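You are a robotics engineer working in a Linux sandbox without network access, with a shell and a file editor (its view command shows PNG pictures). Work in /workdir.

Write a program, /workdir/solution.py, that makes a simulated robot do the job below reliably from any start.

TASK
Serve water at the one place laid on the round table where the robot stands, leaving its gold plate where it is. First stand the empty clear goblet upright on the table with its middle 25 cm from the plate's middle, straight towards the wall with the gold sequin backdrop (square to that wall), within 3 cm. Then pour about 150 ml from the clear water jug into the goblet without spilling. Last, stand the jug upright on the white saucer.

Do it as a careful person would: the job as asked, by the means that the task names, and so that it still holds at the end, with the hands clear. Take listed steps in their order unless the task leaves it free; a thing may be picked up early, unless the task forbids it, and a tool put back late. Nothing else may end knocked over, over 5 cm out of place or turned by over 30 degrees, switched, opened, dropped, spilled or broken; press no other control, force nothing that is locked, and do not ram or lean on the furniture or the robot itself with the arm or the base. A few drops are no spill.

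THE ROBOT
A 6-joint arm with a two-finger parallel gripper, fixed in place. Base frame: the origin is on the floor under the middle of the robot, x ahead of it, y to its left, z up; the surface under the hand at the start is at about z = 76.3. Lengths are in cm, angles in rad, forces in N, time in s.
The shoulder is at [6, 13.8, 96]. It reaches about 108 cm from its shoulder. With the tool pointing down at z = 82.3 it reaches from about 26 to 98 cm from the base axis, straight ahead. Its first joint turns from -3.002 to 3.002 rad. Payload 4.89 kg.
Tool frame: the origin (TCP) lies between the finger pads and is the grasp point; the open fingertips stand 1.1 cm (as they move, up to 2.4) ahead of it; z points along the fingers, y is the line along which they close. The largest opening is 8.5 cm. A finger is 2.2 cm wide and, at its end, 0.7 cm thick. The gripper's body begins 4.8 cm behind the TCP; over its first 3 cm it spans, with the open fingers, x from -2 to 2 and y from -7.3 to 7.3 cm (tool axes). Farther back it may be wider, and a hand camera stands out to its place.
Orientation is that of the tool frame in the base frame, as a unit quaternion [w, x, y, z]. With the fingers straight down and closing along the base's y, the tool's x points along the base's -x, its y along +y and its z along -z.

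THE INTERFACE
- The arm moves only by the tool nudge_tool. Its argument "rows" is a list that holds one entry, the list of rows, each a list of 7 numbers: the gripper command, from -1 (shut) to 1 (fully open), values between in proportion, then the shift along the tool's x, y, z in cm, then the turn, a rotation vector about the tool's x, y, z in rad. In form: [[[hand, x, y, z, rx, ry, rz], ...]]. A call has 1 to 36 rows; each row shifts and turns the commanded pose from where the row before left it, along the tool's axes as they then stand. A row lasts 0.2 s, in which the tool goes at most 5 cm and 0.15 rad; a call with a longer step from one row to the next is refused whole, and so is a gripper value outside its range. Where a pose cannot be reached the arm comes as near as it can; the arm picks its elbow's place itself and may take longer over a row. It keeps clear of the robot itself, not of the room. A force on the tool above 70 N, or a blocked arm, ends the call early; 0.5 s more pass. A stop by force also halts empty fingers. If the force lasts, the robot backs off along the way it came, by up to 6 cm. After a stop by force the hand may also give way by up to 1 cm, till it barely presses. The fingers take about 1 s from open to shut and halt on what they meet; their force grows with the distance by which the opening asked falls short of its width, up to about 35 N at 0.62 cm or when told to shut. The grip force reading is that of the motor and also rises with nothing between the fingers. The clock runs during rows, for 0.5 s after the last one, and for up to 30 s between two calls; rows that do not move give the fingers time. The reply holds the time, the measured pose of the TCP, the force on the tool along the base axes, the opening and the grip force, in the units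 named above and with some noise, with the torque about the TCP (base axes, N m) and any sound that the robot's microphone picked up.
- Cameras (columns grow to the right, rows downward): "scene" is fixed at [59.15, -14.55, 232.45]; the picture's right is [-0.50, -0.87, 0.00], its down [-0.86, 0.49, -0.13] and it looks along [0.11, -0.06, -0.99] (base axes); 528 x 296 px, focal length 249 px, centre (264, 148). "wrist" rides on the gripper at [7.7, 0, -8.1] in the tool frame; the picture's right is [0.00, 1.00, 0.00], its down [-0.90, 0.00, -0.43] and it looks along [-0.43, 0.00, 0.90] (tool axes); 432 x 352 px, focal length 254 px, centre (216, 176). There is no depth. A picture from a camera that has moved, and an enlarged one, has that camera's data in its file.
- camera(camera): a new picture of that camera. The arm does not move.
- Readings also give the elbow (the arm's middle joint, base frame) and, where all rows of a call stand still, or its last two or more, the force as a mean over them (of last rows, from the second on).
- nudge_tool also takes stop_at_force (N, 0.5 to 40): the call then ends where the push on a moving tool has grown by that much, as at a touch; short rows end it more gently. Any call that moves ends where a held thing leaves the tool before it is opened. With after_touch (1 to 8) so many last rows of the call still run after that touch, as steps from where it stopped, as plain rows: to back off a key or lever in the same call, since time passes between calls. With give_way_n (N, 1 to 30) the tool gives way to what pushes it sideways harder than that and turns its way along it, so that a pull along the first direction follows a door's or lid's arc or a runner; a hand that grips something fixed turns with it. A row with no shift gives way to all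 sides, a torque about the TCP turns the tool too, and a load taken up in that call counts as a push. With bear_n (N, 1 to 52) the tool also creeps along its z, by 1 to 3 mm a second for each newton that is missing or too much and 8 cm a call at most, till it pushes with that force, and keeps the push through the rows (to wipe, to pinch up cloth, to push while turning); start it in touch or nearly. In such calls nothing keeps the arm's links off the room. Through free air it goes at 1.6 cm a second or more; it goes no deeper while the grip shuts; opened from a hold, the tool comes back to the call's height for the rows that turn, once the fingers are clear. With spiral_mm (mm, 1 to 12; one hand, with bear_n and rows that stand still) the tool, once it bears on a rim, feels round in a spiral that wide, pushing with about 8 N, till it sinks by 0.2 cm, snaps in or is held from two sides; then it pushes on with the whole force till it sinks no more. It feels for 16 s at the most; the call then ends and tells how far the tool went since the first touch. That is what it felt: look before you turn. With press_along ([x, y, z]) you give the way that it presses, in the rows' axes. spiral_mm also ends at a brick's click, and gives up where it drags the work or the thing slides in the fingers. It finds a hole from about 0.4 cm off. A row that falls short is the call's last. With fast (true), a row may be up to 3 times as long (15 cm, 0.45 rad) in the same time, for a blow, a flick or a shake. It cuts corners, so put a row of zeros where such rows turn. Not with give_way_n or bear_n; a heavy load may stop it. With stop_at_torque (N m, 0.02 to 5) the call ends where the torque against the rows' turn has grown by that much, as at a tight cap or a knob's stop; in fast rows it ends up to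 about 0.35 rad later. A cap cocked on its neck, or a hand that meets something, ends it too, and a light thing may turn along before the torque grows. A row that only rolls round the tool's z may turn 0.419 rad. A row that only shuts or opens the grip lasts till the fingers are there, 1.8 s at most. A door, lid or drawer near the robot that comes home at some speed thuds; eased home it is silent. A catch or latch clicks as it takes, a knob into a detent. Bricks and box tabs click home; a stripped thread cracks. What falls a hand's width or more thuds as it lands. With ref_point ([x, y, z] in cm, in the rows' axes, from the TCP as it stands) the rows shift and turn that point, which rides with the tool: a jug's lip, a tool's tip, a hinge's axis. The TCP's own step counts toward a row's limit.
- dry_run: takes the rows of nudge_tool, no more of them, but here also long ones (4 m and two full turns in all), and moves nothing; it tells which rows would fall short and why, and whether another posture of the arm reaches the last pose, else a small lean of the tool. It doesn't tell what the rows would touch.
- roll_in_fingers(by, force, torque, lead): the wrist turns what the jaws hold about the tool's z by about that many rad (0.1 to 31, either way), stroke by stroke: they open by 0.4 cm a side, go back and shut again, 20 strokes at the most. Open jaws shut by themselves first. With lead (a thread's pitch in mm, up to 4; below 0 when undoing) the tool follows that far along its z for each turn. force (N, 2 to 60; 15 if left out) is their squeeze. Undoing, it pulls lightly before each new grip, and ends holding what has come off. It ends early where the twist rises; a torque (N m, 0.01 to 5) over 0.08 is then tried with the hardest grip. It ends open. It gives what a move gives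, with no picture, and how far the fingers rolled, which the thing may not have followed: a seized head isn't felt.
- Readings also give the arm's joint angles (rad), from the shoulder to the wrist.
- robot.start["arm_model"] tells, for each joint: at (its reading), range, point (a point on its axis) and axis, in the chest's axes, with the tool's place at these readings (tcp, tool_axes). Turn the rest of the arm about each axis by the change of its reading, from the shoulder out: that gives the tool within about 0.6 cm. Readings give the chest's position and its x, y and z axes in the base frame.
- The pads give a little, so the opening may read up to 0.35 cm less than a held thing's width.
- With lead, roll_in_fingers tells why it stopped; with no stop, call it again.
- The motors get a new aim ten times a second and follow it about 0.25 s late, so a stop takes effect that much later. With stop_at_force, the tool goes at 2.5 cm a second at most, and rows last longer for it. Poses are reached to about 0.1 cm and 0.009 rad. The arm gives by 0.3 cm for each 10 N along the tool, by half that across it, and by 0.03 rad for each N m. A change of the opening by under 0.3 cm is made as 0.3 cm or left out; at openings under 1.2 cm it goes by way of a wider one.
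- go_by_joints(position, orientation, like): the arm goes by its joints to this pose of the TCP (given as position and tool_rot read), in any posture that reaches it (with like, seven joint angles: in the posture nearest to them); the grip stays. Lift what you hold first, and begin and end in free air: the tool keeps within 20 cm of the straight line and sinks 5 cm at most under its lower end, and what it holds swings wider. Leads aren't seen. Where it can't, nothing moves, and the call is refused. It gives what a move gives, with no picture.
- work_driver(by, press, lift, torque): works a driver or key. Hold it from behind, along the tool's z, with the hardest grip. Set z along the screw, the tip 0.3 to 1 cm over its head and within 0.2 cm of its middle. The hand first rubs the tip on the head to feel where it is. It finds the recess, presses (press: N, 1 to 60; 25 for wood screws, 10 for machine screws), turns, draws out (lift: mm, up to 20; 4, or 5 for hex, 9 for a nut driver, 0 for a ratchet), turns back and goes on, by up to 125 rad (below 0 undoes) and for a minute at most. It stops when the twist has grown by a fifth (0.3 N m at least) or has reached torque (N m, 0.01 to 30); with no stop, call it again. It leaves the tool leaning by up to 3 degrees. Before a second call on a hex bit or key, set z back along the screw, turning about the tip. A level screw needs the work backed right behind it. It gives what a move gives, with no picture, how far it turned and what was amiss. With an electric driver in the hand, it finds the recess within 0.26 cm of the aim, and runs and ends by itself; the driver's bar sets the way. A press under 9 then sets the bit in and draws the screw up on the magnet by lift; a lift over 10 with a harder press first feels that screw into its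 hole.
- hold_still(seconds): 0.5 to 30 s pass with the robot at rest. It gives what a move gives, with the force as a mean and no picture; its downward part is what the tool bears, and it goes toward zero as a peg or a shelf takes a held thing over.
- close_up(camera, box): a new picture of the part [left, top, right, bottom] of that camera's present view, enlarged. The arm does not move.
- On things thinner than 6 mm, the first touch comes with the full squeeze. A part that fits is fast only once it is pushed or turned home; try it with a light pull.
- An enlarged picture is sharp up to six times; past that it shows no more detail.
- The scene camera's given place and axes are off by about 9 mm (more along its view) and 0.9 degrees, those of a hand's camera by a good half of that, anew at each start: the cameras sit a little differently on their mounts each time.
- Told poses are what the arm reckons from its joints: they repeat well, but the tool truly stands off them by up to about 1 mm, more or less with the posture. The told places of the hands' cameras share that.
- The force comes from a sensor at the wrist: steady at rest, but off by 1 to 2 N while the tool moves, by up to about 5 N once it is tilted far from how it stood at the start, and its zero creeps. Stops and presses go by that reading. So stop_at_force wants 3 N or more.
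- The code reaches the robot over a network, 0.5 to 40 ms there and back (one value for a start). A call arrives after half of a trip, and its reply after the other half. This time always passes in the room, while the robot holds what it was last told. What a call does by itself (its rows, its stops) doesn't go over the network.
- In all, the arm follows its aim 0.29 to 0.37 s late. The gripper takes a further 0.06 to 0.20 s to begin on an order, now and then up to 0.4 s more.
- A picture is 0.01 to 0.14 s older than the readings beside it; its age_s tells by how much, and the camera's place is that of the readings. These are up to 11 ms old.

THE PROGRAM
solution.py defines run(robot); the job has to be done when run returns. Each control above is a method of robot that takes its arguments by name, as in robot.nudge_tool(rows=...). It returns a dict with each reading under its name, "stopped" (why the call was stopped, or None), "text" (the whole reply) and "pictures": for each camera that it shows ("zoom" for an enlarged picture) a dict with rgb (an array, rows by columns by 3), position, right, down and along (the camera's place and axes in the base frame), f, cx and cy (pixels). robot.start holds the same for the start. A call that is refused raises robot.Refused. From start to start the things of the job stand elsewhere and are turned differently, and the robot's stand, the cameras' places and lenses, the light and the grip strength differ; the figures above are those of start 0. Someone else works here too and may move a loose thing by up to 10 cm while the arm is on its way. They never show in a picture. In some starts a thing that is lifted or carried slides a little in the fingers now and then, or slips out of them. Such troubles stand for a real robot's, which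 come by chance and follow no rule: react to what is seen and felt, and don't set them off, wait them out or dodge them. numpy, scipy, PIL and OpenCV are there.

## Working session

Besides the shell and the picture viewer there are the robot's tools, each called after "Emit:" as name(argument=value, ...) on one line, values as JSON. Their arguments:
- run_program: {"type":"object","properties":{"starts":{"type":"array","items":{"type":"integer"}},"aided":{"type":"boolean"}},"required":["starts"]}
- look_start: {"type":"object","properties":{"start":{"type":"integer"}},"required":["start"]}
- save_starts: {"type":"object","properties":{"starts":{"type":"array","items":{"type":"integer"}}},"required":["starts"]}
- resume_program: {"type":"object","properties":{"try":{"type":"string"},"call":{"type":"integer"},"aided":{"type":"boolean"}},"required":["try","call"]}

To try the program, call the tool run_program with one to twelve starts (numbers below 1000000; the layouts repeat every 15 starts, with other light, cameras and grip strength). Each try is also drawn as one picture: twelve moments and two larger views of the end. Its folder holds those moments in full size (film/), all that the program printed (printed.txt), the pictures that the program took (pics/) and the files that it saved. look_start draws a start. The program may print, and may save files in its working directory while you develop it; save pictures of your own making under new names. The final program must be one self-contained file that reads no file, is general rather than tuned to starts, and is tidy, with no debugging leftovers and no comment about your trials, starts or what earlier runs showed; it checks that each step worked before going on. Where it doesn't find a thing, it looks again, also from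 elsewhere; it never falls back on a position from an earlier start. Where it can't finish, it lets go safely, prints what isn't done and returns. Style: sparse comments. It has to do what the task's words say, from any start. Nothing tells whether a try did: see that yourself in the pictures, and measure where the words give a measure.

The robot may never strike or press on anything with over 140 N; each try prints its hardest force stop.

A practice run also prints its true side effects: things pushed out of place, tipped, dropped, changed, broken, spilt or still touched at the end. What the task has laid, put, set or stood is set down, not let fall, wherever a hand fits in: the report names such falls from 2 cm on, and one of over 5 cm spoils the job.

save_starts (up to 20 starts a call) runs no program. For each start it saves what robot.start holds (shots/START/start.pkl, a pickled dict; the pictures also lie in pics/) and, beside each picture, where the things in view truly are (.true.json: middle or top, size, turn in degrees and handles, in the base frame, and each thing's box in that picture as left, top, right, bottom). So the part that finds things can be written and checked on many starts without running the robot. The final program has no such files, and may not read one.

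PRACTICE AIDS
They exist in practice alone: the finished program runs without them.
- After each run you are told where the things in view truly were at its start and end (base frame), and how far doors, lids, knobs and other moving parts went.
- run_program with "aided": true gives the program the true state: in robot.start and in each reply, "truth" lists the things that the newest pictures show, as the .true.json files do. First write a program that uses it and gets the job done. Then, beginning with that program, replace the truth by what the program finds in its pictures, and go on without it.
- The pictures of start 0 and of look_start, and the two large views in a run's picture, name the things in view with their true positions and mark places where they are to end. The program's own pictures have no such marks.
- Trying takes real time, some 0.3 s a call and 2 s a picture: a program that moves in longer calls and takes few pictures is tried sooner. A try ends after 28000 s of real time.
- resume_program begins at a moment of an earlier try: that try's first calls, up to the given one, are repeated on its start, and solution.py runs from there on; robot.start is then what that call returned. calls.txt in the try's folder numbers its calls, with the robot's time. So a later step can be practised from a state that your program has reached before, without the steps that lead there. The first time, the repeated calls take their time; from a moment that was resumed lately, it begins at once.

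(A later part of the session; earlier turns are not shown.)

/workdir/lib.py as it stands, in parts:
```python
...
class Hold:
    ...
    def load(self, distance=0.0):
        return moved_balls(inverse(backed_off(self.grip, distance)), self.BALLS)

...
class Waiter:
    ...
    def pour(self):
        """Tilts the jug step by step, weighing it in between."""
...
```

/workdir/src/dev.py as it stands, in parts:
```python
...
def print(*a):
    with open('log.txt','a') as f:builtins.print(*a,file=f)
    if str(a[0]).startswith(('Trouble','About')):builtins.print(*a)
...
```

```bash
cd /workdir && sed -n 900,1463p lib.py
```

```text
        return view

    def enlarged(self, target, radius):
        """The scene camera's picture of a ball round the target."""
        scene = self.first["scene"]
        half = scene.size * min(1.15 * radius * scene.scale(target) / scene.size[1], 0.5)
        middle = np.clip(scene.project(target), half, scene.size - half)
        box = [float(edge) for edge in (*(middle - half), *(middle + half))]
        return View(self.robot.close_up(camera="scene", box=box)["pictures"]["zoom"], "scene", self.mounts)

    def both(self, target, radius):
        return [self.picture(), self.enlarged(target, radius)]

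    def refit_stand(self, reach, turn):
        stand = self.things["stand"]
        if self.stand_views:
            match, place = match_stand(self.stand_views, stand, reach, reach / 12, stand[2] + np.linspace(-turn, turn, 13))
            if match > 0.3:
                self.things["stand"] = place

    def confirms(self, name, views):
        """Whether a view shows the thing where it is noted, if only in part."""
        known = self.things[name]
        points = apply(standing(known), outline_points(name))
        for view in views:
            framed = view.shows(points).mean()
            if framed > 0.3:
                place, support, _ = sight(view, name, known)
                if support > SURE_SUPPORT[name] * framed and apart(place, known) < 0.6:
                    return True
        return False

    def held_pose(self, name, tool, grip):
        """The pose of a thing that may have turned or slid a little in the fingers, or None if it isn't seen."""
        def pose_of(values):
            return compose(compose(tool, (values[:3], rotation(values[3:]))), inverse(grip))

        values, doubt = np.zeros(6), np.array([0.4, 0.2, 0.9, 0.07, 0.1, 0.07])
        view = self.enlarged(apply(pose_of(values), outline_points(name).mean(axis=0)), 14)
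        for spread in (1, 0.3, 0.1):
            guesses = values + spread * doubt * RANDOM.normal(size=(1500, 6))
            darkness = line_darkness(view, name, map(pose_of, guesses))
            values = guesses[np.argmax(darkness * np.exp(-0.01 * norm(guesses / doubt) ** 2))]
        values, (sighting,) = fit_outlines([view], name, pose_of, np.zeros(6), 0.4 * doubt, values)
        return pose_of(values) if sighting.support(pose_of(values)) > 0.95 * SURE_SUPPORT[name] else None

    def find(self, name, views, near, reach, witnesses=1):
        """Looks for a thing within reach of a place. Notes its place if enough of the views show it."""
        step = 0.4 if name == "plate" else 0.2
        grid = level_grid(near, reach, step, 0)[..., :2]
        matches = [votes(view, name, near, reach, step) for view in views]
        errors = [self.error[view.camera] for view in views]
        total = sum(0.2 * match + cv2.dilate(match, np.ones((2 * int(error / step) + 1,) * 2))
                    for match, error in zip(matches, errors))
        candidates = []
        for peak in peaks(total, 3, int(3 / step)):
            seen = []
            for view, match, error in zip(views, matches, errors):
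                spot = grid[next(peaks(match - (norm(grid - grid[peak]) > 1.5 * error), 1, 1))]
                place, support, sighting = sight(view, name, np.array([*spot, 0, near[3]]))
                if support > 0.8 * SURE_SUPPORT[name] and apart(place, spot) < 1.5:
                    seen.append((support, place, sighting))
            candidates.append(seen)
        seen = max(candidates, key=lambda seen: sum(entry[0] for entry in seen))
        if len(seen) < witnesses or max(entry[0] for entry in seen) < SURE_SUPPORT[name]:
            return False
        place = max(seen, key=lambda entry: entry[0] / self.error[entry[2].view.camera])[1]
        self.note(name, place, [s for _, p, s in seen if abs(wrap(p[2] - place[2])) < 0.12])
        return True

    def note(self, name, place, sightings):
        def misfit(x):
            pose = standing(place + [*x * freedom(name), 0])
            return np.concatenate([s.misfit(pose) / self.error[s.view.camera] for s in sightings] + [x])

        place = self.things[name] = place + [*least_squares(misfit, np.zeros(3)).x * freedom(name), 0]
        error = min(self.error[sighting.view.camera] for sighting in sightings)
        latest = self.latest(name)
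        if latest and apart(latest[1], place) < error and abs(wrap(latest[1][2] - place[2])) < 0.05:
            latest[2].extend(sightings)
        else:
            self.put(name, place, sightings)

    def latest(self, name):
        return first_found(record for record in reversed(self.records) if record[0] == name)

    def has_shown(self, camera, name):
        return any(sighting.view.camera == camera for sighting in self.latest(name)[2])

    def put(self, name, place, sightings=()):
        self.things[name] = place
        self.records.append((name, place, list(sightings)))

    def calibrate(self, error):
        """Fits both mounts and the things' places to all sightings so far."""
        def settle(x):
            for values, new in zip(unknowns, np.split(start + x * doubt, cuts)):
                values[:] = new

        def misfit(x):
            settle(x)
            prior = np.concatenate([start[:12] / doubt[:12] + x[:12], 0.1 * x[12:]])
            return np.concatenate([0.4 * s.misfit(standing(place), most) for _, place, sightings in self.records
                                   for s in sightings] + [prior])

        unknowns = [*self.mounts.values()] + [place[:3] for _, place, _ in self.records]
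        cuts = np.cumsum([len(values) for values in unknowns])
        doubt = np.concatenate([*MOUNT_DOUBT.values()] + [freedom(name) for name, _, _ in self.records])
        for most in (200, 2):
            start = np.concatenate(unknowns)
            settle(least_squares(misfit, np.zeros(len(start)), ftol=1e-4, max_nfev=25).x)
        self.things.update({name: place for name, place, _ in self.records})
        self.error.update({s.view.camera: error for _, _, sightings in self.records for s in sightings})


# ---------------------------------------------------------------- measuring the water

ML_PER_RAD, DRAIN_TIME, ML_PER_NEWTON = 1720.0, 3.4, 102.0
BOWL_VOLUMES, BOWL_LEVELS, BOWL_RADII = [42, 58, 91, 150, 297], [8.1, 8.6, 9.5, 11, 14.8], [3.05, 3.3, 3.52, 3.6, 3.4]


class Flow:
    """Reckons how much has left the jug from its tilt and the load on the wrist (a particle filter).

    Water above the lip drains away exponentially. The load's zero creeps, and jumps whenever the arm moves.
    """

    COUNT = 30000

    def __init__(self, time):
        self.time = time
        self.above_lip = RANDOM.uniform(-1500, 0, self.COUNT)
        self.gone, self.zero = np.zeros((2, self.COUNT))
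        self.weights = np.ones(self.COUNT)
        self.force, self.zero_variance = np.zeros(3), 1e8

    def wait_until(self, time):
        seconds, self.time = time - self.time, time
        drained = np.maximum(self.above_lip, 0) * (1 - np.exp(-seconds / DRAIN_TIME))
        self.gone += drained
        self.above_lip += 0.4 * RANDOM.standard_t(2, self.COUNT) - drained
        self.zero_variance += 1.25 ** 2 * seconds

    def tilted(self, time, angle):
        self.wait_until(time)
        self.above_lip += angle * ML_PER_RAD * RANDOM.normal(1, 0.1, self.COUNT)
        self.zero_variance += 42 ** 2

    def weighed(self, time, force):
        self.wait_until(time)
        jolt, self.force = ML_PER_NEWTON * apart(force, self.force), force
        self.zero_variance += max(jolt - 6, 0) ** 2
        surprise = self.gone - ML_PER_NEWTON * force[2] - self.zero
        variance = self.zero_variance + 1.8 ** 2
        self.zero += surprise * self.zero_variance / variance
        self.zero_variance *= 1 - self.zero_variance / variance
        weights = self.weights * (1 + surprise ** 2 / variance / 8) ** -4.5
        weights /= weights.mean()
        shares = weights + 6  # unlikely guesses die out slowly, so that later readings can revive them
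        kept = np.searchsorted(np.cumsum(shares), (np.arange(self.COUNT) + RANDOM.random()) * shares.mean())
        self.above_lip, self.gone, self.zero = self.above_lip[kept], self.gone[kept], self.zero[kept]
        self.weights = (weights / shares)[kept]

    def poured(self):
        return np.average(self.gone, weights=self.weights)

    def pending(self):
        return np.average(np.maximum(self.above_lip, 0), weights=self.weights)


def goblet_volume(view, goblet):
    """The water in the goblet, from the height of its bluish surface, or None if that doesn't show."""
    def contrast(volume):
        level, radius = (np.interp(volume, BOWL_VOLUMES, table) for table in (BOWL_LEVELS, BOWL_RADII))
        rings = view.sample(blue, over(goblet) + [ring(share * radius, level) for share in np.linspace(0.85, 1.15, 6)])
        return np.nan_to_num(rings[:3].mean() - rings[3:].mean())

    blue = np.clip(-view.warmth, 0, 0.04)
    volume = max(range(BOWL_VOLUMES[0], BOWL_VOLUMES[-1], 2), key=contrast)
    return volume if contrast(volume) > 0.008 else None


# ---------------------------------------------------------------- the job

CLOSE_LOOKS = {"plate": (2, 48), "saucer": (2, 30), "goblet": (9, 28), "jug": (19, 28)}  # height, distance
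STEPS = ("stand the goblet beyond the plate", "pour the water", "stand the jug on the saucer")
ENOUGH = SERVING - 20


class Waiter:
    def __init__(self, robot):
        self.arm, self.eyes = Arm(robot), Eyes(robot)
        self.things = self.eyes.things
        self.camera = compose(inverse(self.arm.pose), self.eyes.first["wrist"].told)
        self.wall = None
        self.hold = None
        self.served = 0.0
        self.doubted = []
        self.undone = list(STEPS)

    # ---- looking

    def look_out(self, azimuth, pitch, height):
        """Takes a picture facing away from the robot."""
        places = [over(SHOULDER[:2] + out * heading(azimuth + aside), height)
                  for aside in (0, 0.15, 0.3, 0.5) for out in (45, 52)]
        postures = [joints_for((place, pointing(azimuth, pitch)), -1) for place in places]
        posture = max(postures, key=lambda q: min(clearance(q, self.things), 5))
        if clearance(posture, self.things) > 0:
            self.arm.travel(posture, self.things)
        return self.eyes.picture()

    def find_stand(self):
        views = chain([self.eyes.first["scene"]], (self.look_out(turn, 0.5, 42) for turn in (0, -0.7, -1.3, 0.7, 1.4)))
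        for view in views:
            match, place = match_stand([view], [0, 0], 150, 1.5, np.arange(0, np.pi, 0.06))
            if match > 0.27:
                self.things["stand"] = place
                return
        raise Trouble("the middle of the table was not found")

    def find_wall(self, ahead):
        for turn in (0.4, 0, 0.9, -0.5, 1.6, 2.4):
            self.wall = match_backdrop(self.look_out(ahead + turn, -0.35, 55))
            if self.wall is not None:
                return
        raise Trouble("the gold backdrop was not found")

    def survey(self):
        if "stand" not in self.things:
            self.find_stand()
        stand = self.things["stand"]
        ahead = bearing(stand[:2] - SHOULDER[:2])
        views = [self.look_out(ahead + turn, 0.65, 42) for turn in (0.65, 0)]
        self.eyes.refit_stand(8, 0.16)
        self.find_wall(ahead)
        middle = np.array([*(SHOULDER[:2] + 0.62 * apart(stand, SHOULDER) * heading(ahead + 0.33)), 0, 0])
        views.append(self.eyes.enlarged(over(middle, 5), 40))
        missing = list(OUTLINES)
        for turn in (0.3, 1.0, -0.3, None):
            for name in list(missing):
                if self.eyes.find(name, views, middle, 50, witnesses=1 if name == "plate" else 2):
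                    missing.remove(name)
                    self.eyes.calibrate(1.6)
            if not missing:
                return
            if turn is not None:
                views.append(self.look_out(ahead + turn, 0.8, 36))
        raise Trouble("not found: " + ", ".join(missing))

    def looks_at(self, target, distance, pitches=(0.5, 0.8, 1.1)):
        """Yields the wrist camera's pictures of the target from different sides, the nearest first."""
        options = []
        for azimuth in bearing(target - SHOULDER) + np.arange(-2.8, 3.3, 0.4):
            for pitch in pitches:
                axes = pointing(azimuth, pitch)
                pose = target - axes @ apply(self.camera, distance * np.array([0, -0.17, 0.985])), axes
                options += [(-norm((q - self.arm.joints) / JOINT_STEP), azimuth, q)
                            for q in (joints_for(pose, 1), joints_for(pose, -1)) if clearance(q, self.things) > 4]
        while options:
            _, taken, posture = best_first(options)[0]
            options = [option for option in options if abs(option[1] - taken) > 0.5]
            if self.attempt(self.arm.travel, posture, self.things):
                yield self.eyes.picture()

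    def inspect(self, name):
        """Finds a thing from close by, near where it was."""
        height, distance = CLOSE_LOOKS[name]
        for searched in (False, True):
            target = over(self.things[name], height)
            for view in islice(self.looks_at(target, distance), 3):
                if self.eyes.find(name, [view, self.eyes.enlarged(target, 20)], self.things[name], 13):
                    self.eyes.calibrate(0.8)
                    self.eyes.refit_stand(2.5, 0.05)
                    return self.things[name]
            if not searched:
                self.survey()
        raise Trouble(f"the {name} is not to be seen")

    def in_sight(self, name, state, camera):
        """Whether a camera would see a thing past the arm, with the load in that state."""
        joints, view = self.hold.joints(state), self.eyes.first[camera]
        eye = compose(self.hold.tool(state), self.camera) if camera == "wrist" else view.told
        points = apply(standing(self.things[name]), outline_points(name)[::6])
        if joints is None or not view.shows(apply(compose(view.told, inverse(eye)), points)).all():
            return False
        balls, _ = arm_balls(joints, self.hold.load())
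        balls = balls[norm(balls[:, :3] - eye[0]) > 6]
        return np.mean([np.all(segment_gap(balls[:, :3], eye[0], point) > balls[:, 3]) for point in points]) > 0.85

    def seen_in_place(self, name):
        """Whether a thing shows where it is noted. Raises Trouble if it shows elsewhere."""
        known = self.things[name]
        views = self.eyes.both(over(known, CLOSE_LOOKS[name][0]), 18)
        seen = self.eyes.confirms(name, views) or self.eyes.find(name, views, known, 13)
        if apart(known, self.things[name]) > 0.6:
            raise Trouble(f"the {name} has been moved")
        return seen

    def doubt_place(self, name):
        """Raises Trouble, for a closer look, the first time that a thing can't be made out in its place."""
        if all(apart(self.things[name], place) > 1 for place in self.doubted):
            self.doubted.append(self.things[name])
            raise Trouble(f"the {name} is not to be seen in its place")

    def water_in_goblet(self):
        """The volume that two looks at the goblet agree on, or None."""
        volumes = []
        for view in islice(self.looks_at(over(self.things["goblet"], 10), 22, (0.2, 0.3, 0.4)), 4):
            volume = goblet_volume(view, self.things["goblet"])
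            if volume is not None:
                for other in volumes:
                    if abs(other - volume) < 15:
                        return (volume + other) / 2
                volumes.append(volume)
        return None

    # ---- handling

    def take(self, hold, place):
        arm, name = self.arm, hold.NAME
        tool = compose(standing(place), hold.grip)
        arm.opening = hold.OPENING
        arm.travel(joints_for(backed_off(tool, hold.APPROACH), hold.flip), self.things)
        try:
            for distance in (hold.APPROACH / 2, 0):
                if not self.seen_in_place(name) and distance:
                    self.doubt_place(name)
                if arm.line(backed_off(tool, distance), 0.4, stop_at_force=4) and norm(arm.aim[0] - tool[0]) > 0.6:
                    raise Trouble(f"the hand met something on its way to the {name}")
        except Trouble:
            arm.line(backed_off(tool, hold.APPROACH), 1.2)
            raise
        self.hold = hold
        arm.grip(0)
        self.check_grip()
        self.carry(hold.rising(place), 1.0)

    def holding(self):
        return self.hold.WIDTHS[0] < self.arm.width < self.hold.WIDTHS[1]

    def check_grip(self):
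        if not self.holding():
            raise Trouble(f"the {self.hold.NAME} is not in the hand")

    def check_slide(self):
        if self.hold.slide() > 1.4:
            raise Trouble(f"the {self.hold.NAME} has slid in the fingers")

    def watch_load(self):
        """Checks the grip, and updates how the jug sits in it."""
        arm, hold = self.arm, self.hold
        arm.rest()
        self.check_grip()
        seen = self.eyes.held_pose("jug", arm.pose, hold.grip) if hold.NAME == "jug" else None
        if seen is not None:
            hold.grip = compose(inverse(seen), arm.pose)

    def load_state(self):
        return self.hold.state(self.hold.held(self.arm.aim))

    def follow(self, states, speed):
        self.arm.trace([self.arm.aim] + [self.hold.tool(state) for state in along(states, Hold.STEP)], speed)

    def carry(self, way, speed=1.5):
        if way is None:
            raise Trouble(f"there is no free way for the {self.hold.NAME}")
        if len(way) > 1:
            self.follow(way, speed)
            self.watch_load()

    def bring(self, way_from, name):
        """Carries the load to a thing, making sure of the thing's place as late as can be."""
        self.check_slide()
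        start = self.load_state()
        way = [start, *along(way_from(start) or [], Hold.STEP)]
        clear = [i for i, state in enumerate(way) if self.in_sight(name, state, "scene")]
        self.carry(way[:max(clear, default=0) + 1])
        missed = False
        for camera in ("scene", "wrist"):
            if self.clear_view(name, camera):
                if self.seen_in_place(name):
                    break
                missed |= self.eyes.has_shown(camera, name)
        else:
            if missed:
                self.doubt_place(name)
        self.carry(way_from(self.load_state()))
        self.seen_in_place(name)

    def clear_view(self, name, camera):
        """Moves the load until the camera has a thing in sight. Returns whether that could be done."""
        start, shifts = self.load_state(), range(-24, 25, 8)
        if self.in_sight(name, start, camera):
            return True
        changes = np.array(list(product(shifts, shifts, (0, 8), np.arange(-2.4, 2.5, 0.3), [0])))
        states = start + changes[np.argsort(norm(changes / Hold.STEP))]
        good = (s for s in states if self.in_sight(name, s, camera) and self.hold.gap(s, self.things) > 3)
        way = first_found(self.hold.way(start, state, self.things) for state in islice(good, 5))
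        if way:
            self.carry(way)
        return bool(way)

    def set_down(self, place):
        """Stands the load on the place that it hangs over."""
        arm, hold = self.arm, self.hold
        place = turned(place, self.load_state()[3])
        if hold.NAME == "jug":
            self.follow([self.load_state()] + hold.rising(place + [0, 0, 0, 0.2])[::-1], 0.7)
            arm.rest()
        if not arm.shift(-4 * UP, 0.12, stop_at_force=3.5):
            raise Trouble(f"the {hold.NAME} did not come to stand")
        self.eyes.put(hold.NAME, place)
        self.let_go()

    def let_go(self):
        hold, self.hold = self.hold, None
        self.arm.grip(hold.OPENING)
        self.arm.line(backed_off(self.arm.aim, hold.APPROACH), 1.2)

    def free_hand(self):
        """Stands whatever the hand holds on the nearest free spot."""
        self.arm.rest()
        if not self.holding():
            self.let_go()
            return
        start = self.load_state()
        if start[4] > READY_TILT:
            self.follow([start, np.array([*start[:2], start[2] + 2, start[3], READY_TILT])], 2)
        self.watch_load()
        start, below = self.load_state(), self.hold.held(self.arm.pose)[0]
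        spots = level_grid(below, 40, 4, 0).reshape(-1, 3)
        jug, goblet, middle = (over(self.things[name]) for name in ("jug", "goblet", "stand"))
        spots = spots[(segment_gap(spots, jug, goblet) < 10) & (norm(spots - middle) < TABLE_RADIUS - 15)]
        for spot in sorted(spots, key=lambda spot: apart(spot, below)):
            place = np.array([*spot[:2], 0, 0])
            way = self.hold.way_to_stand(start, place, self.things, least_room=2.5)
            if way:
                self.carry(way)
                self.set_down(place)
                return
        raise Trouble(f"there is no free spot for the {self.hold.NAME}")

    def pour(self):
        """Tilts the jug step by step, weighing it in between."""
        def tilt():
            return self.load_state()[4]

        def tilt_by(angle, speed):
            if tilt() + angle > FULL_TILT:
                raise Trouble("the jug gives no more water")
            before = arm.pose[1]
            self.follow([self.load_state(), pouring_state(self.things["goblet"], yaw, tilt() + angle)], speed)
            flow.tilted(arm.reply["time"], -rotvec(arm.pose[1] @ before.T) @ rz(yaw)[:, 1])

        arm, yaw, wanted = self.arm, self.load_state()[3], SERVING - self.served
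        flow = Flow(arm.reply["time"])
        watched, rests = tilt(), 0
        try:
            while flow.poured() + 0.3 * flow.pending() < wanted:
                missing, flowing = wanted + 10 - flow.poured() - flow.pending(), flow.poured() > 4
                if rests >= (7 if flowing else 3) and missing > 6:
                    if not flowing and tilt() > watched + 0.13:
                        self.watch_load()
                        watched = tilt()
                    self.check_slide()
                    tilt_by(min(missing / ML_PER_RAD, 0.03), 1)
                    rests = 0
                force = arm.rest()
                flow.weighed(arm.reply["time"], force)
                rests += 1
                self.check_grip()
            tilt_by(-0.12, 2)
        finally:
            self.served += flow.poured()
        arm.rest(2)
        tilt_by(READY_TILT - tilt(), 1)
        self.watch_load()

    # ---- the steps

    def place_goblet(self):
        plate = self.inspect("plate")
        goal = np.array([*(plate[:2] + GOBLET_FROM_PLATE * heading(self.wall)), 0, 0])
        for tolerance in (1.5, 1.5, 2.0, 2.5):
            if apart(self.inspect("goblet"), goal) < tolerance:
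                return
            self.take(*plan_moving("goblet", goal, self.things))
            self.carry(self.hold.way_to_stand(self.load_state(), goal, self.things))
            self.set_down(goal)
        raise Trouble("the goblet does not stay where it is put")

    def turn_jug(self):
        hold, way, place = plan_turning(self.things)
        self.take(hold, self.things["jug"])
        self.carry(way)
        self.set_down(place)

    def fill_goblet(self):
        def way_from(start):
            options = best_first(pouring_options(hold, start, self.things))[:8]
            return first_found(hold.way(start, goal, self.things) for _, goal in options)

        self.inspect("saucer")
        for _ in range(3):
            jug = self.inspect("jug")
            hold = plan_pouring(self.things)
            if hold:
                break
            self.turn_jug()
        else:
            raise Trouble("there is no way to pour from the jug")
        self.take(hold, jug)
        self.bring(way_from, "goblet")
        self.pour()

    def park_jug(self):
        for _ in range(3):
            if not self.hold:
                goal = seat(self.things["saucer"])
                if apart(self.inspect("jug"), goal) < 2:
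                    return
                self.take(*plan_moving("jug", seat(self.inspect("saucer")), self.things))
            goal = seat(self.things["saucer"])
            self.bring(lambda start: self.hold.way_to_stand(start, goal, self.things), "saucer")
            self.set_down(goal)
        raise Trouble("the jug does not stay where it is put")

    def work(self):
        if self.wall is None or any(name not in self.things for name in OUTLINES):
            self.survey()
        if self.served < ENOUGH:
            self.undone = STEPS
            self.place_goblet()
            self.undone = STEPS[1:]
            self.fill_goblet()
        self.undone = STEPS[2:]
        self.park_jug()
        self.undone = ()
        self.served = self.water_in_goblet() or self.served
        if self.served < ENOUGH:
            self.undone = STEPS[1:2]
            raise Trouble("there is too little water in the goblet")

    def attempt(self, action, *arguments):
        try:
            action(*arguments)
        except (Trouble, self.arm.robot.Refused) as trouble:
            print(f"Trouble: {trouble}")
            return False
        return True

    def serve(self):
        home = self.arm.joints
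        for _ in range(6):
            if self.attempt(self.work) or (self.hold and not self.attempt(self.free_hand)):
                break
        if not self.hold:
            self.attempt(self.arm.travel, home, self.things)
        print(f"About {self.served:.0f} ml served." + "".join(f" Not done: {step}." for step in self.undone))


def run(robot):
    Waiter(robot).serve()
```

```bash
cd /workdir && cat src/dev.py; cat sl.sh; cat p3.py; cat mk.sh; sh sl.sh 031_start32 | cut -c1-200 | tail -60
```

```text
import pickle
np.set_printoptions(precision=2,suppress=True,linewidth=200)
import builtins
def print(*a):
    with open('log.txt','a') as f:builtins.print(*a,file=f)
    if str(a[0]).startswith(('Trouble','About')):builtins.print(*a)
class Spy:
    """Passes calls on, saves pictures, and keeps the truth for logs only."""
    def __init__(s,robot):
        s.r=robot;s.start=robot.start
        if not all(c in (s.start.get('pictures') or {}) for c in('scene','wrist')):s.start=dict(s.start,pictures={c:robot.camera(camera=c)['pictures'][c] for c in('scene','wrist')})
        s.Refused=robot.Refused;s.n=0;s.last=None,None;s.T={};s.see(robot.start)
    def see(s,d):
        for t in d.get('truth') or []:
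            n={'water jug':'jug'}.get(t['name'],t['name'])
            if n in('jug','goblet','saucer') and 'centre' in t or 'plate' in n:
                old=s.T.get(n);s.T[n]=t
                held=W and W[0].hold and W[0].hold.NAME
                if n==held and 'centre' in t and 'tool_rot' in d:
                    w,x,y,z=d['tool_rot'];R=Rotation.from_quat([x,y,z,w]).as_matrix();c=R.T@(np.array(t['centre'])-d['position'])
                    if s.last[0] is W[0].hold and norm(c-s.last[1])>.3:print('!!SLID',n,c-s.last[1],'call',s.n,'w',d['gripper_width'],'tilt',t['tilt'])
                    s.last=W[0].hold,c
                if old and 'centre' in t and n!=held and norm(np.subtract(old['centre'],t['centre'])[:2])>1: print('!!MOVED',n,old['centre'],old['yaw'],t['centre'],t['yaw'],t['tilt'],'call',s.n)
    def __getattr__(s,name):
        f=getattr(s.r,name)
        def g(**kw):
            d=f(**kw);s.n+=1;s.see(d)
            if name in('camera','close_up'):
                P=list(d['pictures'].values())[0];w=W[0]
                pickle.dump(dict(P,tool=w.arm.pose,truth=dict(s.T),mounts=w.eyes.mounts,things=w.things,grip=w.hold and w.hold.grip,width=w.arm.width),open(f'v{s.n:03d}_{kw["camera"]}_{TAG[-1]}.pkl','wb'))
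            if d.get('stopped'):print('   stop@',s.n,d['stopped'][:200],d['wrist_force'],d['gripper_width'])
            x={k:v for k,v in d.items() if k not in SKIP and k!='taken' and 'times' not in k and 'stopped' not in k}
            if x:print('   extra@',s.n,x)
            return d
        return g
SKIP=('time','position','tool_rot','wrist_force','ft_torque','gripper_width','gripper_force','stopped','text','pictures','joint angles','elbow','chest position','chest axes','truth','arm_model','mean force',"joints allow a turn about the tool's z of")
W=[];TAG=['']
def tplace(n):
    t=W[0].arm.robot.T.get(n)
    if not t or 'centre' not in t:return None
    y=np.radians(t['yaw']);return np.array([*(t['centre'][:2]-2.2*(n=='jug')*heading(y)),y*(n=='jug')])
def perr(n):
    t=tplace(n);p=W[0].things.get(n)
    if t is None or p is None:return p
    return np.array([*(p[:2]-t[:2]),np.degrees(wrap(p[2]-t[2]))*(n=='jug')])
def logged(cls,name,after):
    f=getattr(cls,name)
    def g(self,*a,**k):
        TAG.append(name+'-'+(a[0] if a and isinstance(a[0],str) else W[0].hold.NAME if W and W[0].hold else ''))
        try:r=f(self,*a,**k)
        finally:TAG.pop()
        w=W[0];print(f'[{w.arm.robot.n} t={w.arm.reply["time"]:.0f}]',name,*after(w,r,*a));return r
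    setattr(cls,name,g)
_init=Waiter.__init__
def init(self,robot):
    _init(self,Spy(robot));W.append(self)
Waiter.__init__=init
def load_report(w,r,*a):
    h=w.hold;p=h.held(w.arm.pose);s=h.state(p);s0=h.state(compose(w.arm.pose,inverse(h.planned)));t=w.arm.robot.T.get(h.NAME)
    out=[h.NAME,'w',w.arm.width,'F',w.arm.reply.get('mean force'),'slide',compose(inverse(h.grip),h.planned)[0],np.degrees(wrap((s-s0)[3:])).round(1),'tilt',np.degrees(s[4]).round(1),'roll',np.degrees(p[1][2,1]).round(1)]
    if t and 'centre' in t:out+=['ERR',apply(p,np.array([2.2,0,10.5] if h.NAME=='jug' else [0,0,7.4]))-t['centre'],'tilt',round(np.degrees(np.arccos(p[1][2,2]))),t['tilt'],'yaw',round(np.degrees(wrap(s[3]-np.radians(t['yaw']))))]
    return out
logged(Waiter,'survey',lambda w,r:[np.degrees(w.wall).round(1),*[perr(n) for n in OUTLINES]])
logged(Waiter,'inspect',lambda w,r,n:[n,r,'err',perr(n)])
logged(Waiter,'seen_in_place',lambda w,r,n:[n,CONF[-1],r,perr(n)])
logged(Waiter,'clear_view',lambda w,r,n,c:[n,c,r])
logged(Waiter,'turn_jug',lambda w,r:[perr('jug')])
CONF=[];_cf=Eyes.confirms
def cf(*a):
    CONF.append(_cf(*a));return CONF[-1]
Eyes.confirms=cf
PL=[]
def flowlog(name,k):
    f=getattr(Flow,name)
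    def g(s,t,v):
        f(s,t,v);a=W[0].arm
        PL.append([k,t,W[0].hold.state(compose(a.pose,inverse(W[0].hold.planned)))[4],W[0].load_state()[4],*a.reply['mean force' if k else 'wrist_force'],*a.reply['ft_torque'],a.width,s.poured(),s.pending()]);np.save('pour.npy',PL)
    setattr(Flow,name,g)
flowlog('tilted',0);flowlog('weighed',1)
logged(Waiter,'pour',lambda w,r:['served',round(w.served),'max tilt',np.degrees(np.array(PL)[:,3].max()).round(1)])
logged(Waiter,'water_in_goblet',lambda w,r:[r])
logged(Waiter,'free_hand',lambda w,r:[])
_gv=goblet_volume
def goblet_volume(*a):
    r=_gv(*a);print('   volume',r);return r
logged(Waiter,'take',lambda w,r,h,p:[h.NAME,getattr(h,'side',''),getattr(h,'pitch',''),h.flip,w.arm.width])
logged(Waiter,'watch_load',load_report)
logged(Waiter,'follow',lambda w,r,*a:[w.arm.width,w.arm.reply['gripper_force'],w.arm.reply['wrist_force']])
logged(Arm,'swing',lambda w,r,q:[q,w.arm.joints-q,w.arm.pose[0]-tool_pose(q)[0]])
logged(Waiter,'let_go',lambda w,r:[])
_hp=Eyes.held_pose
def hp(*a):
    r=_hp(*a)
    if r is None:print('   load not seen')
    return r
Eyes.held_pose=hp
def run(robot):
    import traceback
    try:Waiter(robot).serve()
    except Exception:print(traceback.format_exc()[-700:]);builtins.print('CRASHED')
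grep -v "follow\|let_go" runs/$1/log.txt | sed -E 's/ +/ /g; s/stopped in row.*got//; s/ err .*//; s/(True|False) \[.*/\1/' | awk '/inspect saucer/{f=1} f' | cut -c1-170
import numpy as np,glob,sys,cv2
def pours(pat):
    for f in sorted(glob.glob(pat+'/pour.npy')):
        A=np.load(f)
        for B in np.split(A,np.where(np.diff(A[:,1])>30)[0]+1):yield f,B
if __name__=='__main__':
  P=[p for a in sys.argv[1:] for p in pours(a)];H=230;M=np.full((H*len(P),1400,3),255,np.uint8)
  for k,(f,A) in enumerate(P):
    t=A[:,1]-A[-1,1];F=A[:,6]-np.median(A[:,6])
    for i in range(len(A)):
        x=int(1390+t[i]*10)
        cv2.circle(M,(x,int(H*k+170-F[i]*80)),2,(0,0,0) if A[i,0] else (0,0,255),-1)
        cv2.circle(M,(x,int(H*k+220-(np.degrees(A[i,2])-45)*6)),1,(255,0,0),-1)
        cv2.circle(M,(x,int(H*k+170-A[i,11]/102*80)),1,(0,160,0),-1)
    cv2.putText(M,f+' max %.1f'%np.degrees(A[:,2].max()),(5,H*k+15),0,.5,(0,0,0))
  cv2.imwrite('pics/m.png',M)
cd /workdir; cat src/[a-k]_*.py > lib.py
if [ "$1" = final ]; then cp lib.py solution.py; else cat lib.py src/dev.py ${1:+src/$1.py} > solution.py; fi; python3 -c "import solution"
[44 t=69] inspect saucer [ 60.13 -34.06 0. 0. ]
[48 t=73] inspect jug [ 53.8 -51.97 -3.18 0. ]
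[50 t=80] swing [-1.37 0.26 1.97 1.04 0.26 -0.36] [ 0. 0. -0. -0. -0. -0.] [0.04 0.01 0.02]
[54 t=87] seen_in_place jug True True
[57 t=91] seen_in_place jug True True
[62 t=103] watch_load jug w 1.48 F [-1.29, 0.96, -13.79] slide [0.01 0. 0.19] [1.3 2.7] tilt 43.0 roll -0.3
[62 t=103] take jug (1, 3) 0.6 1 1.48
[65 t=110] watch_load jug w 1.48 F [-1.21, -0.37, -13.77] slide [-0. -0.03 0.4 ] [1.5 2.6] tilt 45.4 roll 0.3
[65 t=110] clear_view goblet scene True
[67 t=110] seen_in_place goblet True True
[70 t=113] watch_load jug w 1.52 F [-0.75, -0.57, -13.53] slide [ 0.02 -0.02 0.35] [1.4 2.5] tilt 45.8 roll 0.2
[72 t=113] seen_in_place goblet True True
[97 t=139] watch_load jug w 1.48 F [-1.66, -0.49, -13.48] slide [ 0.02 -0.01 0.38] [1.4 2.5] tilt 54.0 roll -0.1
[119 t=162] watch_load jug w 1.44 F [-2.19, -0.6, -13.87] slide [0. 0.01 0.41] [1.3 1.4] tilt 61.6 roll -0.1
[141 t=185] watch_load jug w 1.44 F [-2.17, -0.52, -13.21] slide [0. 0.01 0.4 ] [1. 1.4] tilt 70.0 roll 0.3
[174 t=224] watch_load jug w 1.44 F [-1.6, -0.68, -12.18] slide [ 0.07 -0. 0.43] [1.3 1.5] tilt 45.9 roll 0.4
[174 t=224] pour served 152 max tilt 76.6
[177 t=227] watch_load jug w 1.44 F [-1.54, -0.55, -12.35] slide [ 0.11 -0.02 0.44] [1.2 1.8] tilt 45.2 roll -0.3
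[177 t=227] clear_view saucer scene True
[179 t=227] seen_in_place saucer True True
[182 t=235] watch_load jug w 1.44 F [-1.43, 0.74, -12.32] slide [0.03 0.01 0.35] [1.7 1.7] tilt 40.3 roll -0.6
[184 t=235] seen_in_place saucer True True
 stop@ 188  [1.6, 0.1, -6.4] 1.48
[195 t=261] inspect jug [ 60.78 -34.17 -3.46 1.2 ]
 volume 180
[200 t=278] swing [-1.56 0.38 2.09 1.48 -0.25 -0.79] [0. 0. 0. 0.01 0. 0.01] [-0.02 -0.01 -0. ]
 volume 176
[203 t=283] water_in_goblet 178.0
[205 t=288] swing [-1.35 0.06 1.92 1.09 0.26 -0.6 ] [ 0. -0. 0. 0.01 0. 0.01] [ 0. -0.01 0.02]
About 178 ml served.
```

```bash
cd /workdir && python3 p3.py 'runs/031_start32' 'runs/030_start32' 'runs/031_start42' && cat runs/031_start32/printed.txt; ls runs/031_start32 | head -80; sh sl.sh 031_start42 | cut -c1-200
```

```text
About 178 ml served.
calls.txt
film
film.png
log.txt
pics
pour.npy
printed.txt
solution.py
v005_wrist_survey-.pkl
v008_wrist_survey-.pkl
v011_wrist_survey-.pkl
v012_scene_survey-.pkl
v015_wrist_inspect-plate.pkl
v016_scene_inspect-plate.pkl
v019_wrist_inspect-goblet.pkl
v020_scene_inspect-goblet.pkl
v023_wrist_seen_in_place-goblet.pkl
v024_scene_seen_in_place-goblet.pkl
v026_wrist_seen_in_place-goblet.pkl
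v027_scene_seen_in_place-goblet.pkl
v039_wrist_inspect-goblet.pkl
v040_scene_inspect-goblet.pkl
v043_wrist_inspect-saucer.pkl
v044_scene_inspect-saucer.pkl
v047_wrist_inspect-jug.pkl
v048_scene_inspect-jug.pkl
v053_wrist_seen_in_place-jug.pkl
v054_scene_seen_in_place-jug.pkl
v056_wrist_seen_in_place-jug.pkl
v057_scene_seen_in_place-jug.pkl
v062_scene_watch_load-jug.pkl
v065_scene_watch_load-jug.pkl
v066_wrist_seen_in_place-goblet.pkl
v067_scene_seen_in_place-goblet.pkl
v070_scene_watch_load-jug.pkl
v071_wrist_seen_in_place-goblet.pkl
v072_scene_seen_in_place-goblet.pkl
v097_scene_watch_load-jug.pkl
v119_scene_watch_load-jug.pkl
v141_scene_watch_load-jug.pkl
v174_scene_watch_load-jug.pkl
v177_scene_watch_load-jug.pkl
v178_wrist_seen_in_place-saucer.pkl
v179_scene_seen_in_place-saucer.pkl
v182_scene_watch_load-jug.pkl
v183_wrist_seen_in_place-saucer.pkl
v184_scene_seen_in_place-saucer.pkl
v194_wrist_inspect-jug.pkl
v195_scene_inspect-jug.pkl
v198_wrist_water_in_goblet-.pkl
v203_wrist_water_in_goblet-.pkl
[48 t=78] inspect saucer [55.6 14.47 0. 0. ]
[52 t=82] inspect jug [78.17 19.07 -0.58 0. ]
[54 t=90] swing [-0.46 0.71 1.69 1.53 0.26 -1.23] [-0. 0. -0. -0.01 -0. -0.01] [ 0.03 0. -0.05]
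[58 t=94] seen_in_place jug True True
[61 t=97] seen_in_place jug True True
[66 t=110] watch_load jug w 1.44 F [0.1, 0.48, -12.62] slide [ 0.13 -0.04 0.22] [4. 1.8] tilt 41.6 roll -5.0
[66 t=110] take jug (1, 3) 0.7999999999999999 1 1.44
[70 t=125] watch_load jug w 1.47 F [2.76, -1.99, -13.4] slide [ 0.41 -0.05 0.92] [ 5.8 -0. ] tilt 44.1 roll -1.3
[70 t=125] clear_view goblet scene True
[72 t=125] seen_in_place goblet True True
[75 t=128] watch_load jug w 1.47 F [2.75, -2.19, -13.46] slide [ 0.51 -0.07 1.34] [ 5.9 -0.2] tilt 45.9 roll -0.1
[77 t=128] seen_in_place goblet True True
[102 t=154] watch_load jug w 1.47 F [3.45, -2.37, -13.48] slide [ 0.6 -0.05 1.54] [ 4.9 -0.4] tilt 54.1 roll 0.4
Trouble: the jug has slid in the fingers
[106 t=158] watch_load jug w 1.47 F [2.98, -2.01, -13.51] slide [ 0.55 -0.11 1.68] [ 6. -0.6] tilt 46.2 roll -0.1
[110 t=171] watch_load jug w 1.53 F [2.22, -1.92, -12.95] slide [ 0.86 -0.08 1.99] [ 6.9 -2.4] tilt 38.8 roll -1.0
 stop@ 114  [3.1, -1.7, -11.9] 1.53
[116 t=188] free_hand
[120 t=195] inspect plate [ 44.64 -12.99 0. 0. ]
[124 t=200] inspect goblet [ 62.72 -30.52 0. 0. ]
[128 t=206] inspect saucer [55.55 14.43 0. 0. ]
[132 t=210] inspect jug [ 71.78 -15.53 -2.65 0. ]
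[136 t=221] seen_in_place jug True True
[139 t=225] seen_in_place jug True True
[144 t=237] watch_load jug w 1.47 F [2.37, -1.74, -13.7] slide [ 0.17 -0.11 0.12] [3.7 1.5] tilt 42.2 roll -4.4
[144 t=237] take jug (1, 3) 0.7999999999999999 1 1.47
[148 t=250] watch_load jug w 1.47 F [2.91, -1.71, -13.56] slide [ 0.46 -0.12 0.84] [ 6. -0.3] tilt 44.1 roll -2.7
[148 t=250] clear_view goblet scene True
[150 t=250] seen_in_place goblet True True
[153 t=253] watch_load jug w 1.47 F [3.17, -2.25, -13.8] slide [ 0.55 -0.14 1.28] [ 6.1 -0.3] tilt 45.7 roll -0.3
[155 t=253] seen_in_place goblet True True
[180 t=279] watch_load jug w 1.47 F [3.2, -2.77, -13.59] slide [ 0.64 -0.1 1.53] [ 5. -0.3] tilt 54.5 roll -0.1
Trouble: the jug has slid in the fingers
[184 t=283] watch_load jug w 1.47 F [2.94, -1.92, -13.43] slide [ 0.63 -0.14 1.73] [ 6.3 -0.7] tilt 46.0 roll -0.7
[188 t=296] watch_load jug w 1.47 F [1.92, -2.03, -13.45] slide [ 0.48 -0.05 0.81] [ 5.4 -0. ] tilt 41.4 roll 0.2
 stop@ 192  [2.6, -1.2, -4.3] 1.47
[194 t=312] free_hand
[198 t=320] inspect plate [ 44.63 -12.98 0. 0. ]
[202 t=325] inspect goblet [ 62.72 -30.51 0. 0. ]
[206 t=331] inspect saucer [55.55 14.43 0. 0. ]
[210 t=336] inspect jug [ 72.44 -15.98 -2.64 0. ]
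[215 t=348] seen_in_place jug True True
[218 t=351] seen_in_place jug True True
[223 t=364] watch_load jug w 1.47 F [2.29, -1.81, -14.05] slide [ 0.22 -0.14 0.22] [3.9 1.2] tilt 42.0 roll -3.9
[223 t=364] take jug (1, 3) 0.7999999999999999 1 1.47
[227 t=375] watch_load jug w 1.44 F [2.61, -1.83, -13.79] slide [ 0.31 -0.18 0.69] [5.9 0.6] tilt 45.6 roll -2.9
[227 t=375] clear_view goblet scene True
[229 t=375] seen_in_place goblet True True
[232 t=378] watch_load jug w 1.44 F [2.88, -2.33, -14.02] slide [ 0.37 -0.19 1.06] [6.3 0.8] tilt 46.3 roll -0.5
[234 t=378] seen_in_place goblet True True
[259 t=404] watch_load jug w 1.44 F [3.24, -2.43, -13.88] slide [ 0.41 -0.13 1.14] [5.2 0.9] tilt 54.8 roll -0.7
[281 t=428] watch_load jug w 1.44 F [2.69, -2.6, -13.57] slide [ 0.43 -0.03 0.93] [3.8 0.9] tilt 63.5 roll -0.3
[303 t=451] watch_load jug w 1.44 F [3.13, -2.38, -12.92] slide [0.43 0.05 0.72] [2.4 0.9] tilt 72.1 roll -0.5
[331 t=485] watch_load jug w 1.41 F [3.17, -2.08, -12.29] slide [ 0.34 -0.06 0.98] [6.5 0.3] tilt 45.9 roll -2.3
[331 t=485] pour served 151 max tilt 76.9
[335 t=496] watch_load jug w 1.47 F [2.85, -2.42, -12.66] slide [ 0.85 -0.18 1.53] [ 7.4 -2. ] tilt 38.7 roll -1.2
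[335 t=496] clear_view saucer scene True
[337 t=496] seen_in_place saucer True True
[340 t=500] watch_load jug w 1.47 F [2.74, -2.48, -12.55] slide [ 0.99 -0.13 1.63] [ 6.9 -2.2] tilt 40.4 roll -0.3
[342 t=500] seen_in_place saucer False False
 stop@ 346  [1.4, -1.7, -9.7] 1.65
[352 t=523] inspect jug [55.81 14.6 -2.08 1.2 ]
 volume 158
[357 t=534] swing [-1.21 0.26 2.27 1.55 -0.26 0.62] [ 0. 0. -0. -0. 0. 0.] [0. 0. 0.01]
 volume 150
[360 t=538] water_in_goblet 154.0
[362 t=543] swing [-0.36 -0.01 1.94 0.99 0.26 0.05] [-0. -0.01 0.01 0.01 -0.01 0.01] [-0.05 -0.01 -0.01]
About 154 ml served.
```

View /workdir/pics/m.png

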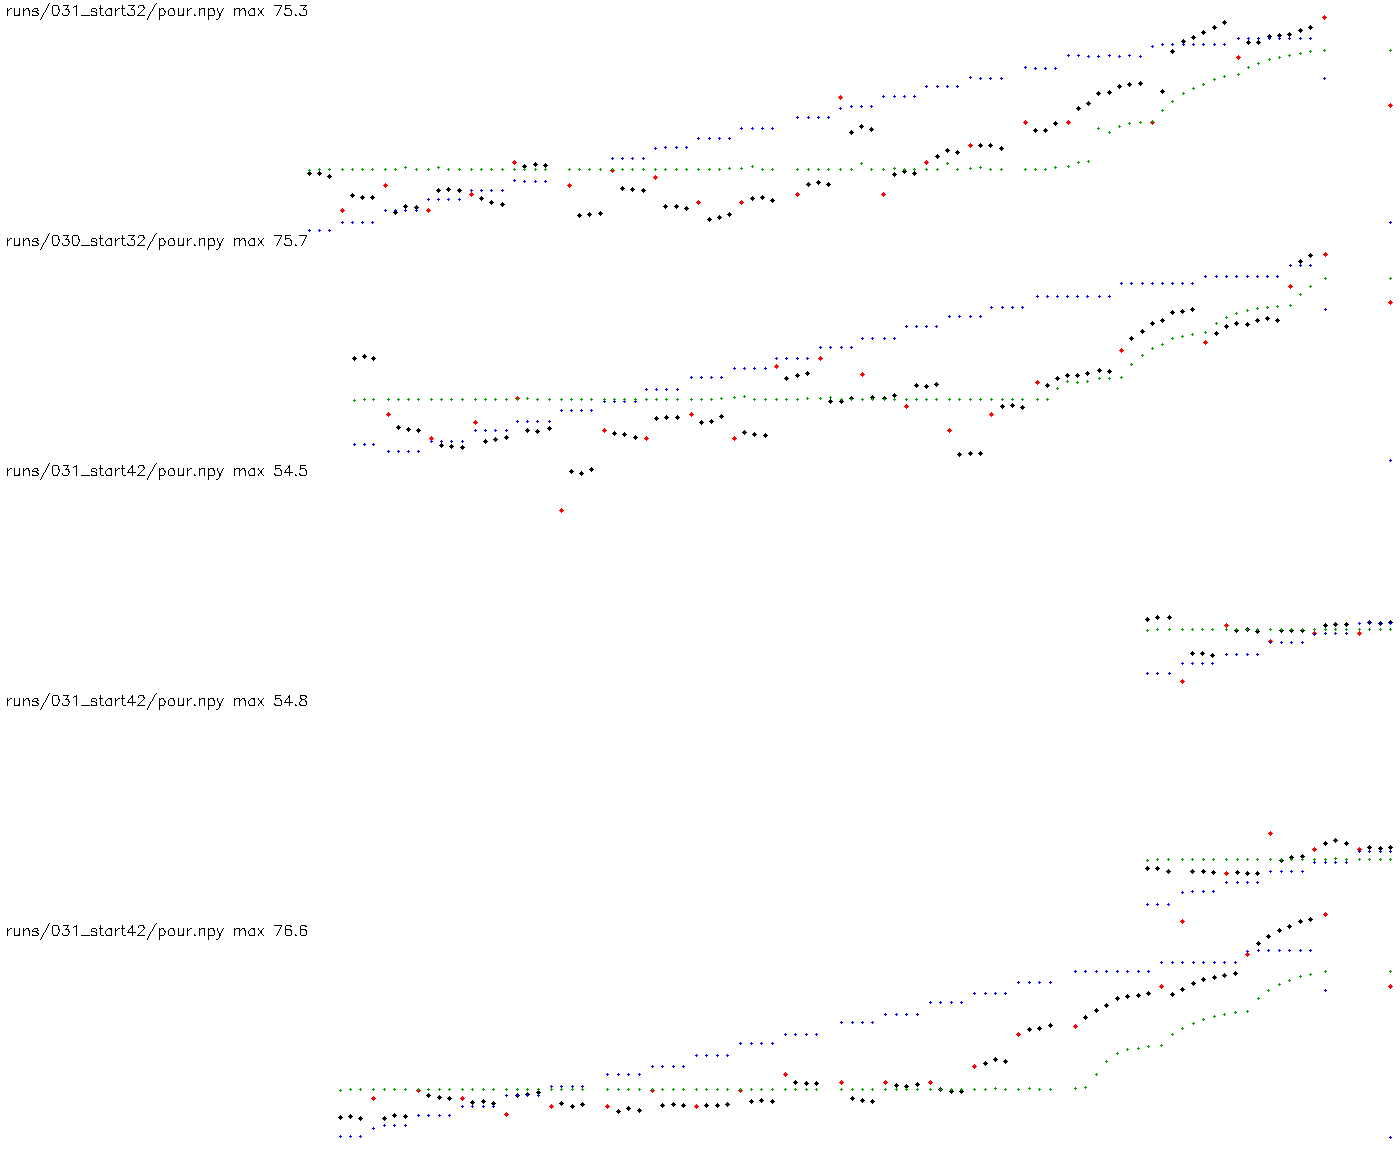

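```bash
cd /workdir && python3 -c "
import numpy as np
np.set_printoptions(precision=2,suppress=True,linewidth=200)
A=np.load('runs/031_start32/pour.npy')
A[:,2:4]=np.degrees(A[:,2:4])
print(A[-50:])
"; grep -h "volume\|served" runs/030_start32/log.txt; ls *.py
```

```text
[[  0.   163.3   62.05  63.56  -1.2   -0.4  -13.8    0.09   0.03  -0.06   1.44   0.06   2.07]
 [  1.   164.4   62.05  63.56  -1.37  -0.32 -13.68   0.08   0.02  -0.05   1.44   0.64   1.52]
 [  1.   165.4   62.05  63.56  -1.39  -0.3  -13.65   0.07   0.02  -0.03   1.44   0.63   0.72]
 [  1.   166.4   62.05  63.56  -1.42  -0.31 -13.68   0.11   0.06  -0.1    1.44   0.09   0.06]
 [  0.   167.6   63.65  65.28  -2.3   -0.5  -12.6    0.08  -0.13  -0.09   1.44   0.1    2.07]
 [  1.   168.7   63.84  65.28  -1.58  -0.71 -13.03   0.07  -0.06  -0.12   1.44   0.83   1.82]
 [  1.   169.7   63.84  65.28  -1.54  -0.69 -12.96   0.05  -0.07  -0.07   1.44   8.28   8.81]
 [  1.   170.7   63.84  65.28  -1.56  -0.73 -12.99   0.06  -0.07  -0.08   1.44   0.72   0.48]
 [  0.   171.9   65.62  67.    -2.2   -0.1  -13.8    0.03  -0.02  -0.03   1.44   0.87   5.31]
 [  1.   173.    65.62  67.    -1.84  -0.27 -13.55   0.02   0.01  -0.05   1.44   1.75   2.98]
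 [  1.   174.    65.62  67.    -1.84  -0.26 -13.52   0.02  -0.04  -0.03   1.44   0.74   0.79]
 [  1.   175.    65.62  67.    -1.83  -0.25 -13.54   0.01  -0.01  -0.01   1.44   0.12   0.08]
 [  0.   176.2   67.3   68.71  -1.2   -0.4  -13.4    0.    -0.02  -0.08   1.44   0.15   2.52]
 [  1.   177.3   67.3   68.71  -1.58  -0.68 -13.33   0.03  -0.08  -0.15   1.44   0.89   1.92]
 [  1.   178.3   67.3   68.71  -1.56  -0.7  -13.26   0.02  -0.06  -0.12   1.44   8.13   8.58]
 [  1.   179.3   67.3   68.71  -1.53  -0.69 -13.28   0.    -0.08  -0.09   1.44   1.18   0.78]
 [  0.   180.6   68.71  70.43  -2.    -0.6  -13.2   -0.03  -0.12  -0.09   1.44   1.42   5.75]
 [  1.   181.6   68.63  70.43  -2.18  -0.54 -13.19  -0.03  -0.13  -0.09   1.44   2.89   4.3 ]
 [  1.   182.6   68.63  70.43  -2.19  -0.55 -13.19  -0.03  -0.1   -0.1    1.44   0.24   0.27]
 [  1.   183.7   68.63  70.43  -2.2   -0.53 -13.23  -0.05  -0.12  -0.07   1.44   0.03   0.02]
 [  0.   186.1   70.42  72.11  -1.8   -0.1  -12.9   -0.07  -0.15  -0.05   1.44   0.04   2.46]
 [  1.   187.1   70.29  72.11  -2.1   -0.44 -13.01  -0.06  -0.16  -0.09   1.44   0.73   2.  ]
 [  1.   188.1   70.29  72.11  -2.14  -0.45 -13.01  -0.06  -0.14  -0.08   1.44   0.17   0.21]
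 [  1.   189.1   70.29  72.11  -2.16  -0.43 -12.92  -0.08  -0.11  -0.06   1.44   3.81   2.69]
 [  0.   190.4   72.36  73.82  -1.9   -0.3  -12.9   -0.12  -0.07  -0.06   1.44   4.66  18.9 ]
 [  1.   191.4   72.36  73.82  -1.71  -0.12 -12.73  -0.1   -0.11  -0.04   1.44   9.94  14.77]
 [  1.   192.4   72.26  73.82  -1.73  -0.12 -12.67  -0.13  -0.05   0.     1.44  11.3   10.63]
 [  1.   193.4   72.26  73.82  -1.73  -0.07 -12.54  -0.11  -0.11  -0.02   1.44  52.6   26.5 ]
 [  1.   194.5   72.36  73.82  -1.74  -0.08 -12.53  -0.13  -0.13   0.01   1.44  48.36  16.56]
 [  1.   195.5   72.32  73.82  -1.7   -0.02 -12.46  -0.12  -0.09  -0.02   1.44  55.92  12.93]
 [  1.   196.5   72.36  73.82  -1.71   0.   -12.43  -0.12  -0.12  -0.04   1.44  59.66   9.7 ]
 [  1.   197.6   72.23  73.82  -1.67  -0.02 -12.42  -0.12  -0.13  -0.03   1.44  60.34   6.79]
 [  0.   198.8   73.92  75.54  -2.5   -0.4  -12.9   -0.12  -0.07  -0.09   1.44  62.35  55.43]
 [  1.   199.8   74.29  75.54  -2.22  -0.21 -12.52  -0.13  -0.18  -0.09   1.44  76.41  41.27]
 [  1.   200.8   74.2   75.54  -1.99  -0.29 -12.02  -0.14  -0.16  -0.09   1.44  87.22  31.02]
 [  1.   201.9   74.2   75.54  -2.    -0.32 -11.89  -0.16  -0.16  -0.03   1.44  97.6   23.45]
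 [  1.   202.9   74.2   75.54  -2.01  -0.32 -11.85  -0.16  -0.19  -0.05   1.44 103.54  17.44]
 [  1.   203.9   74.2   75.54  -2.01  -0.33 -11.78  -0.15  -0.12  -0.07   1.44 109.46  13.43]
 [  1.   205.    74.2   75.54  -2.02  -0.33 -11.72  -0.16  -0.12  -0.05   1.44 114.85  10.19]
 [  1.   206.    74.2   75.54  -1.95  -0.35 -11.66  -0.14  -0.16  -0.1    1.44 118.86   8.06]
 [  0.   207.4   75.2   76.65  -2.    -0.9  -12.1   -0.11  -0.09  -0.15   1.44 121.58  35.55]
 [  1.   208.4   75.25  76.65  -2.02  -0.62 -11.9   -0.14  -0.09  -0.1    1.44 130.54  26.45]
 [  1.   209.4   75.25  76.65  -2.    -0.63 -11.9   -0.14  -0.15  -0.09   1.44 136.37  18.86]
 [  1.   210.5   75.25  76.65  -1.96  -0.61 -11.83  -0.13  -0.11  -0.1    1.44 141.42  13.56]
 [  1.   211.5   75.25  76.65  -1.99  -0.61 -11.82  -0.14  -0.08  -0.08   1.44 144.02   9.72]
 [  1.   212.5   75.25  76.65  -2.02  -0.63 -11.8   -0.13  -0.1   -0.08   1.44 145.99   7.06]
 [  1.   213.6   75.25  76.65  -1.97  -0.66 -11.76  -0.14  -0.11  -0.09   1.44 148.37   5.28]
 [  1.   214.6   75.25  76.65  -1.98  -0.64 -11.72  -0.14  -0.12  -0.1    1.44 150.46   4.23]
 [  0.   216.    68.55  69.77  -1.5   -1.   -11.6    0.    -0.08  -0.11   1.44 151.89   0.  ]
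 [  0.   222.6   44.55  45.84  -1.4   -0.7  -12.7    0.33   0.15   0.     1.44 151.89   0.  ]]
[172 t=225] pour served 155 max tilt 78.0
About 155 ml served.
data.py
ed.py
h3.py
k0.py
k1.py
k10.py
k11.py
k2.py
k3.py
k4.py
k5.py
k6.py
k7.py
k8.py
k9.py
l1.py
l2.py
l3.py
lay.py
lib.py
mont.py
p1.py
p2.py
p3.py
p4.py
p5.py
rect.py
s1.py
solution.py
summ.py
t.py
t2.py
t3.py
t4.py
t5.py
t6.py
t7.py
t8.py
unused.py
```

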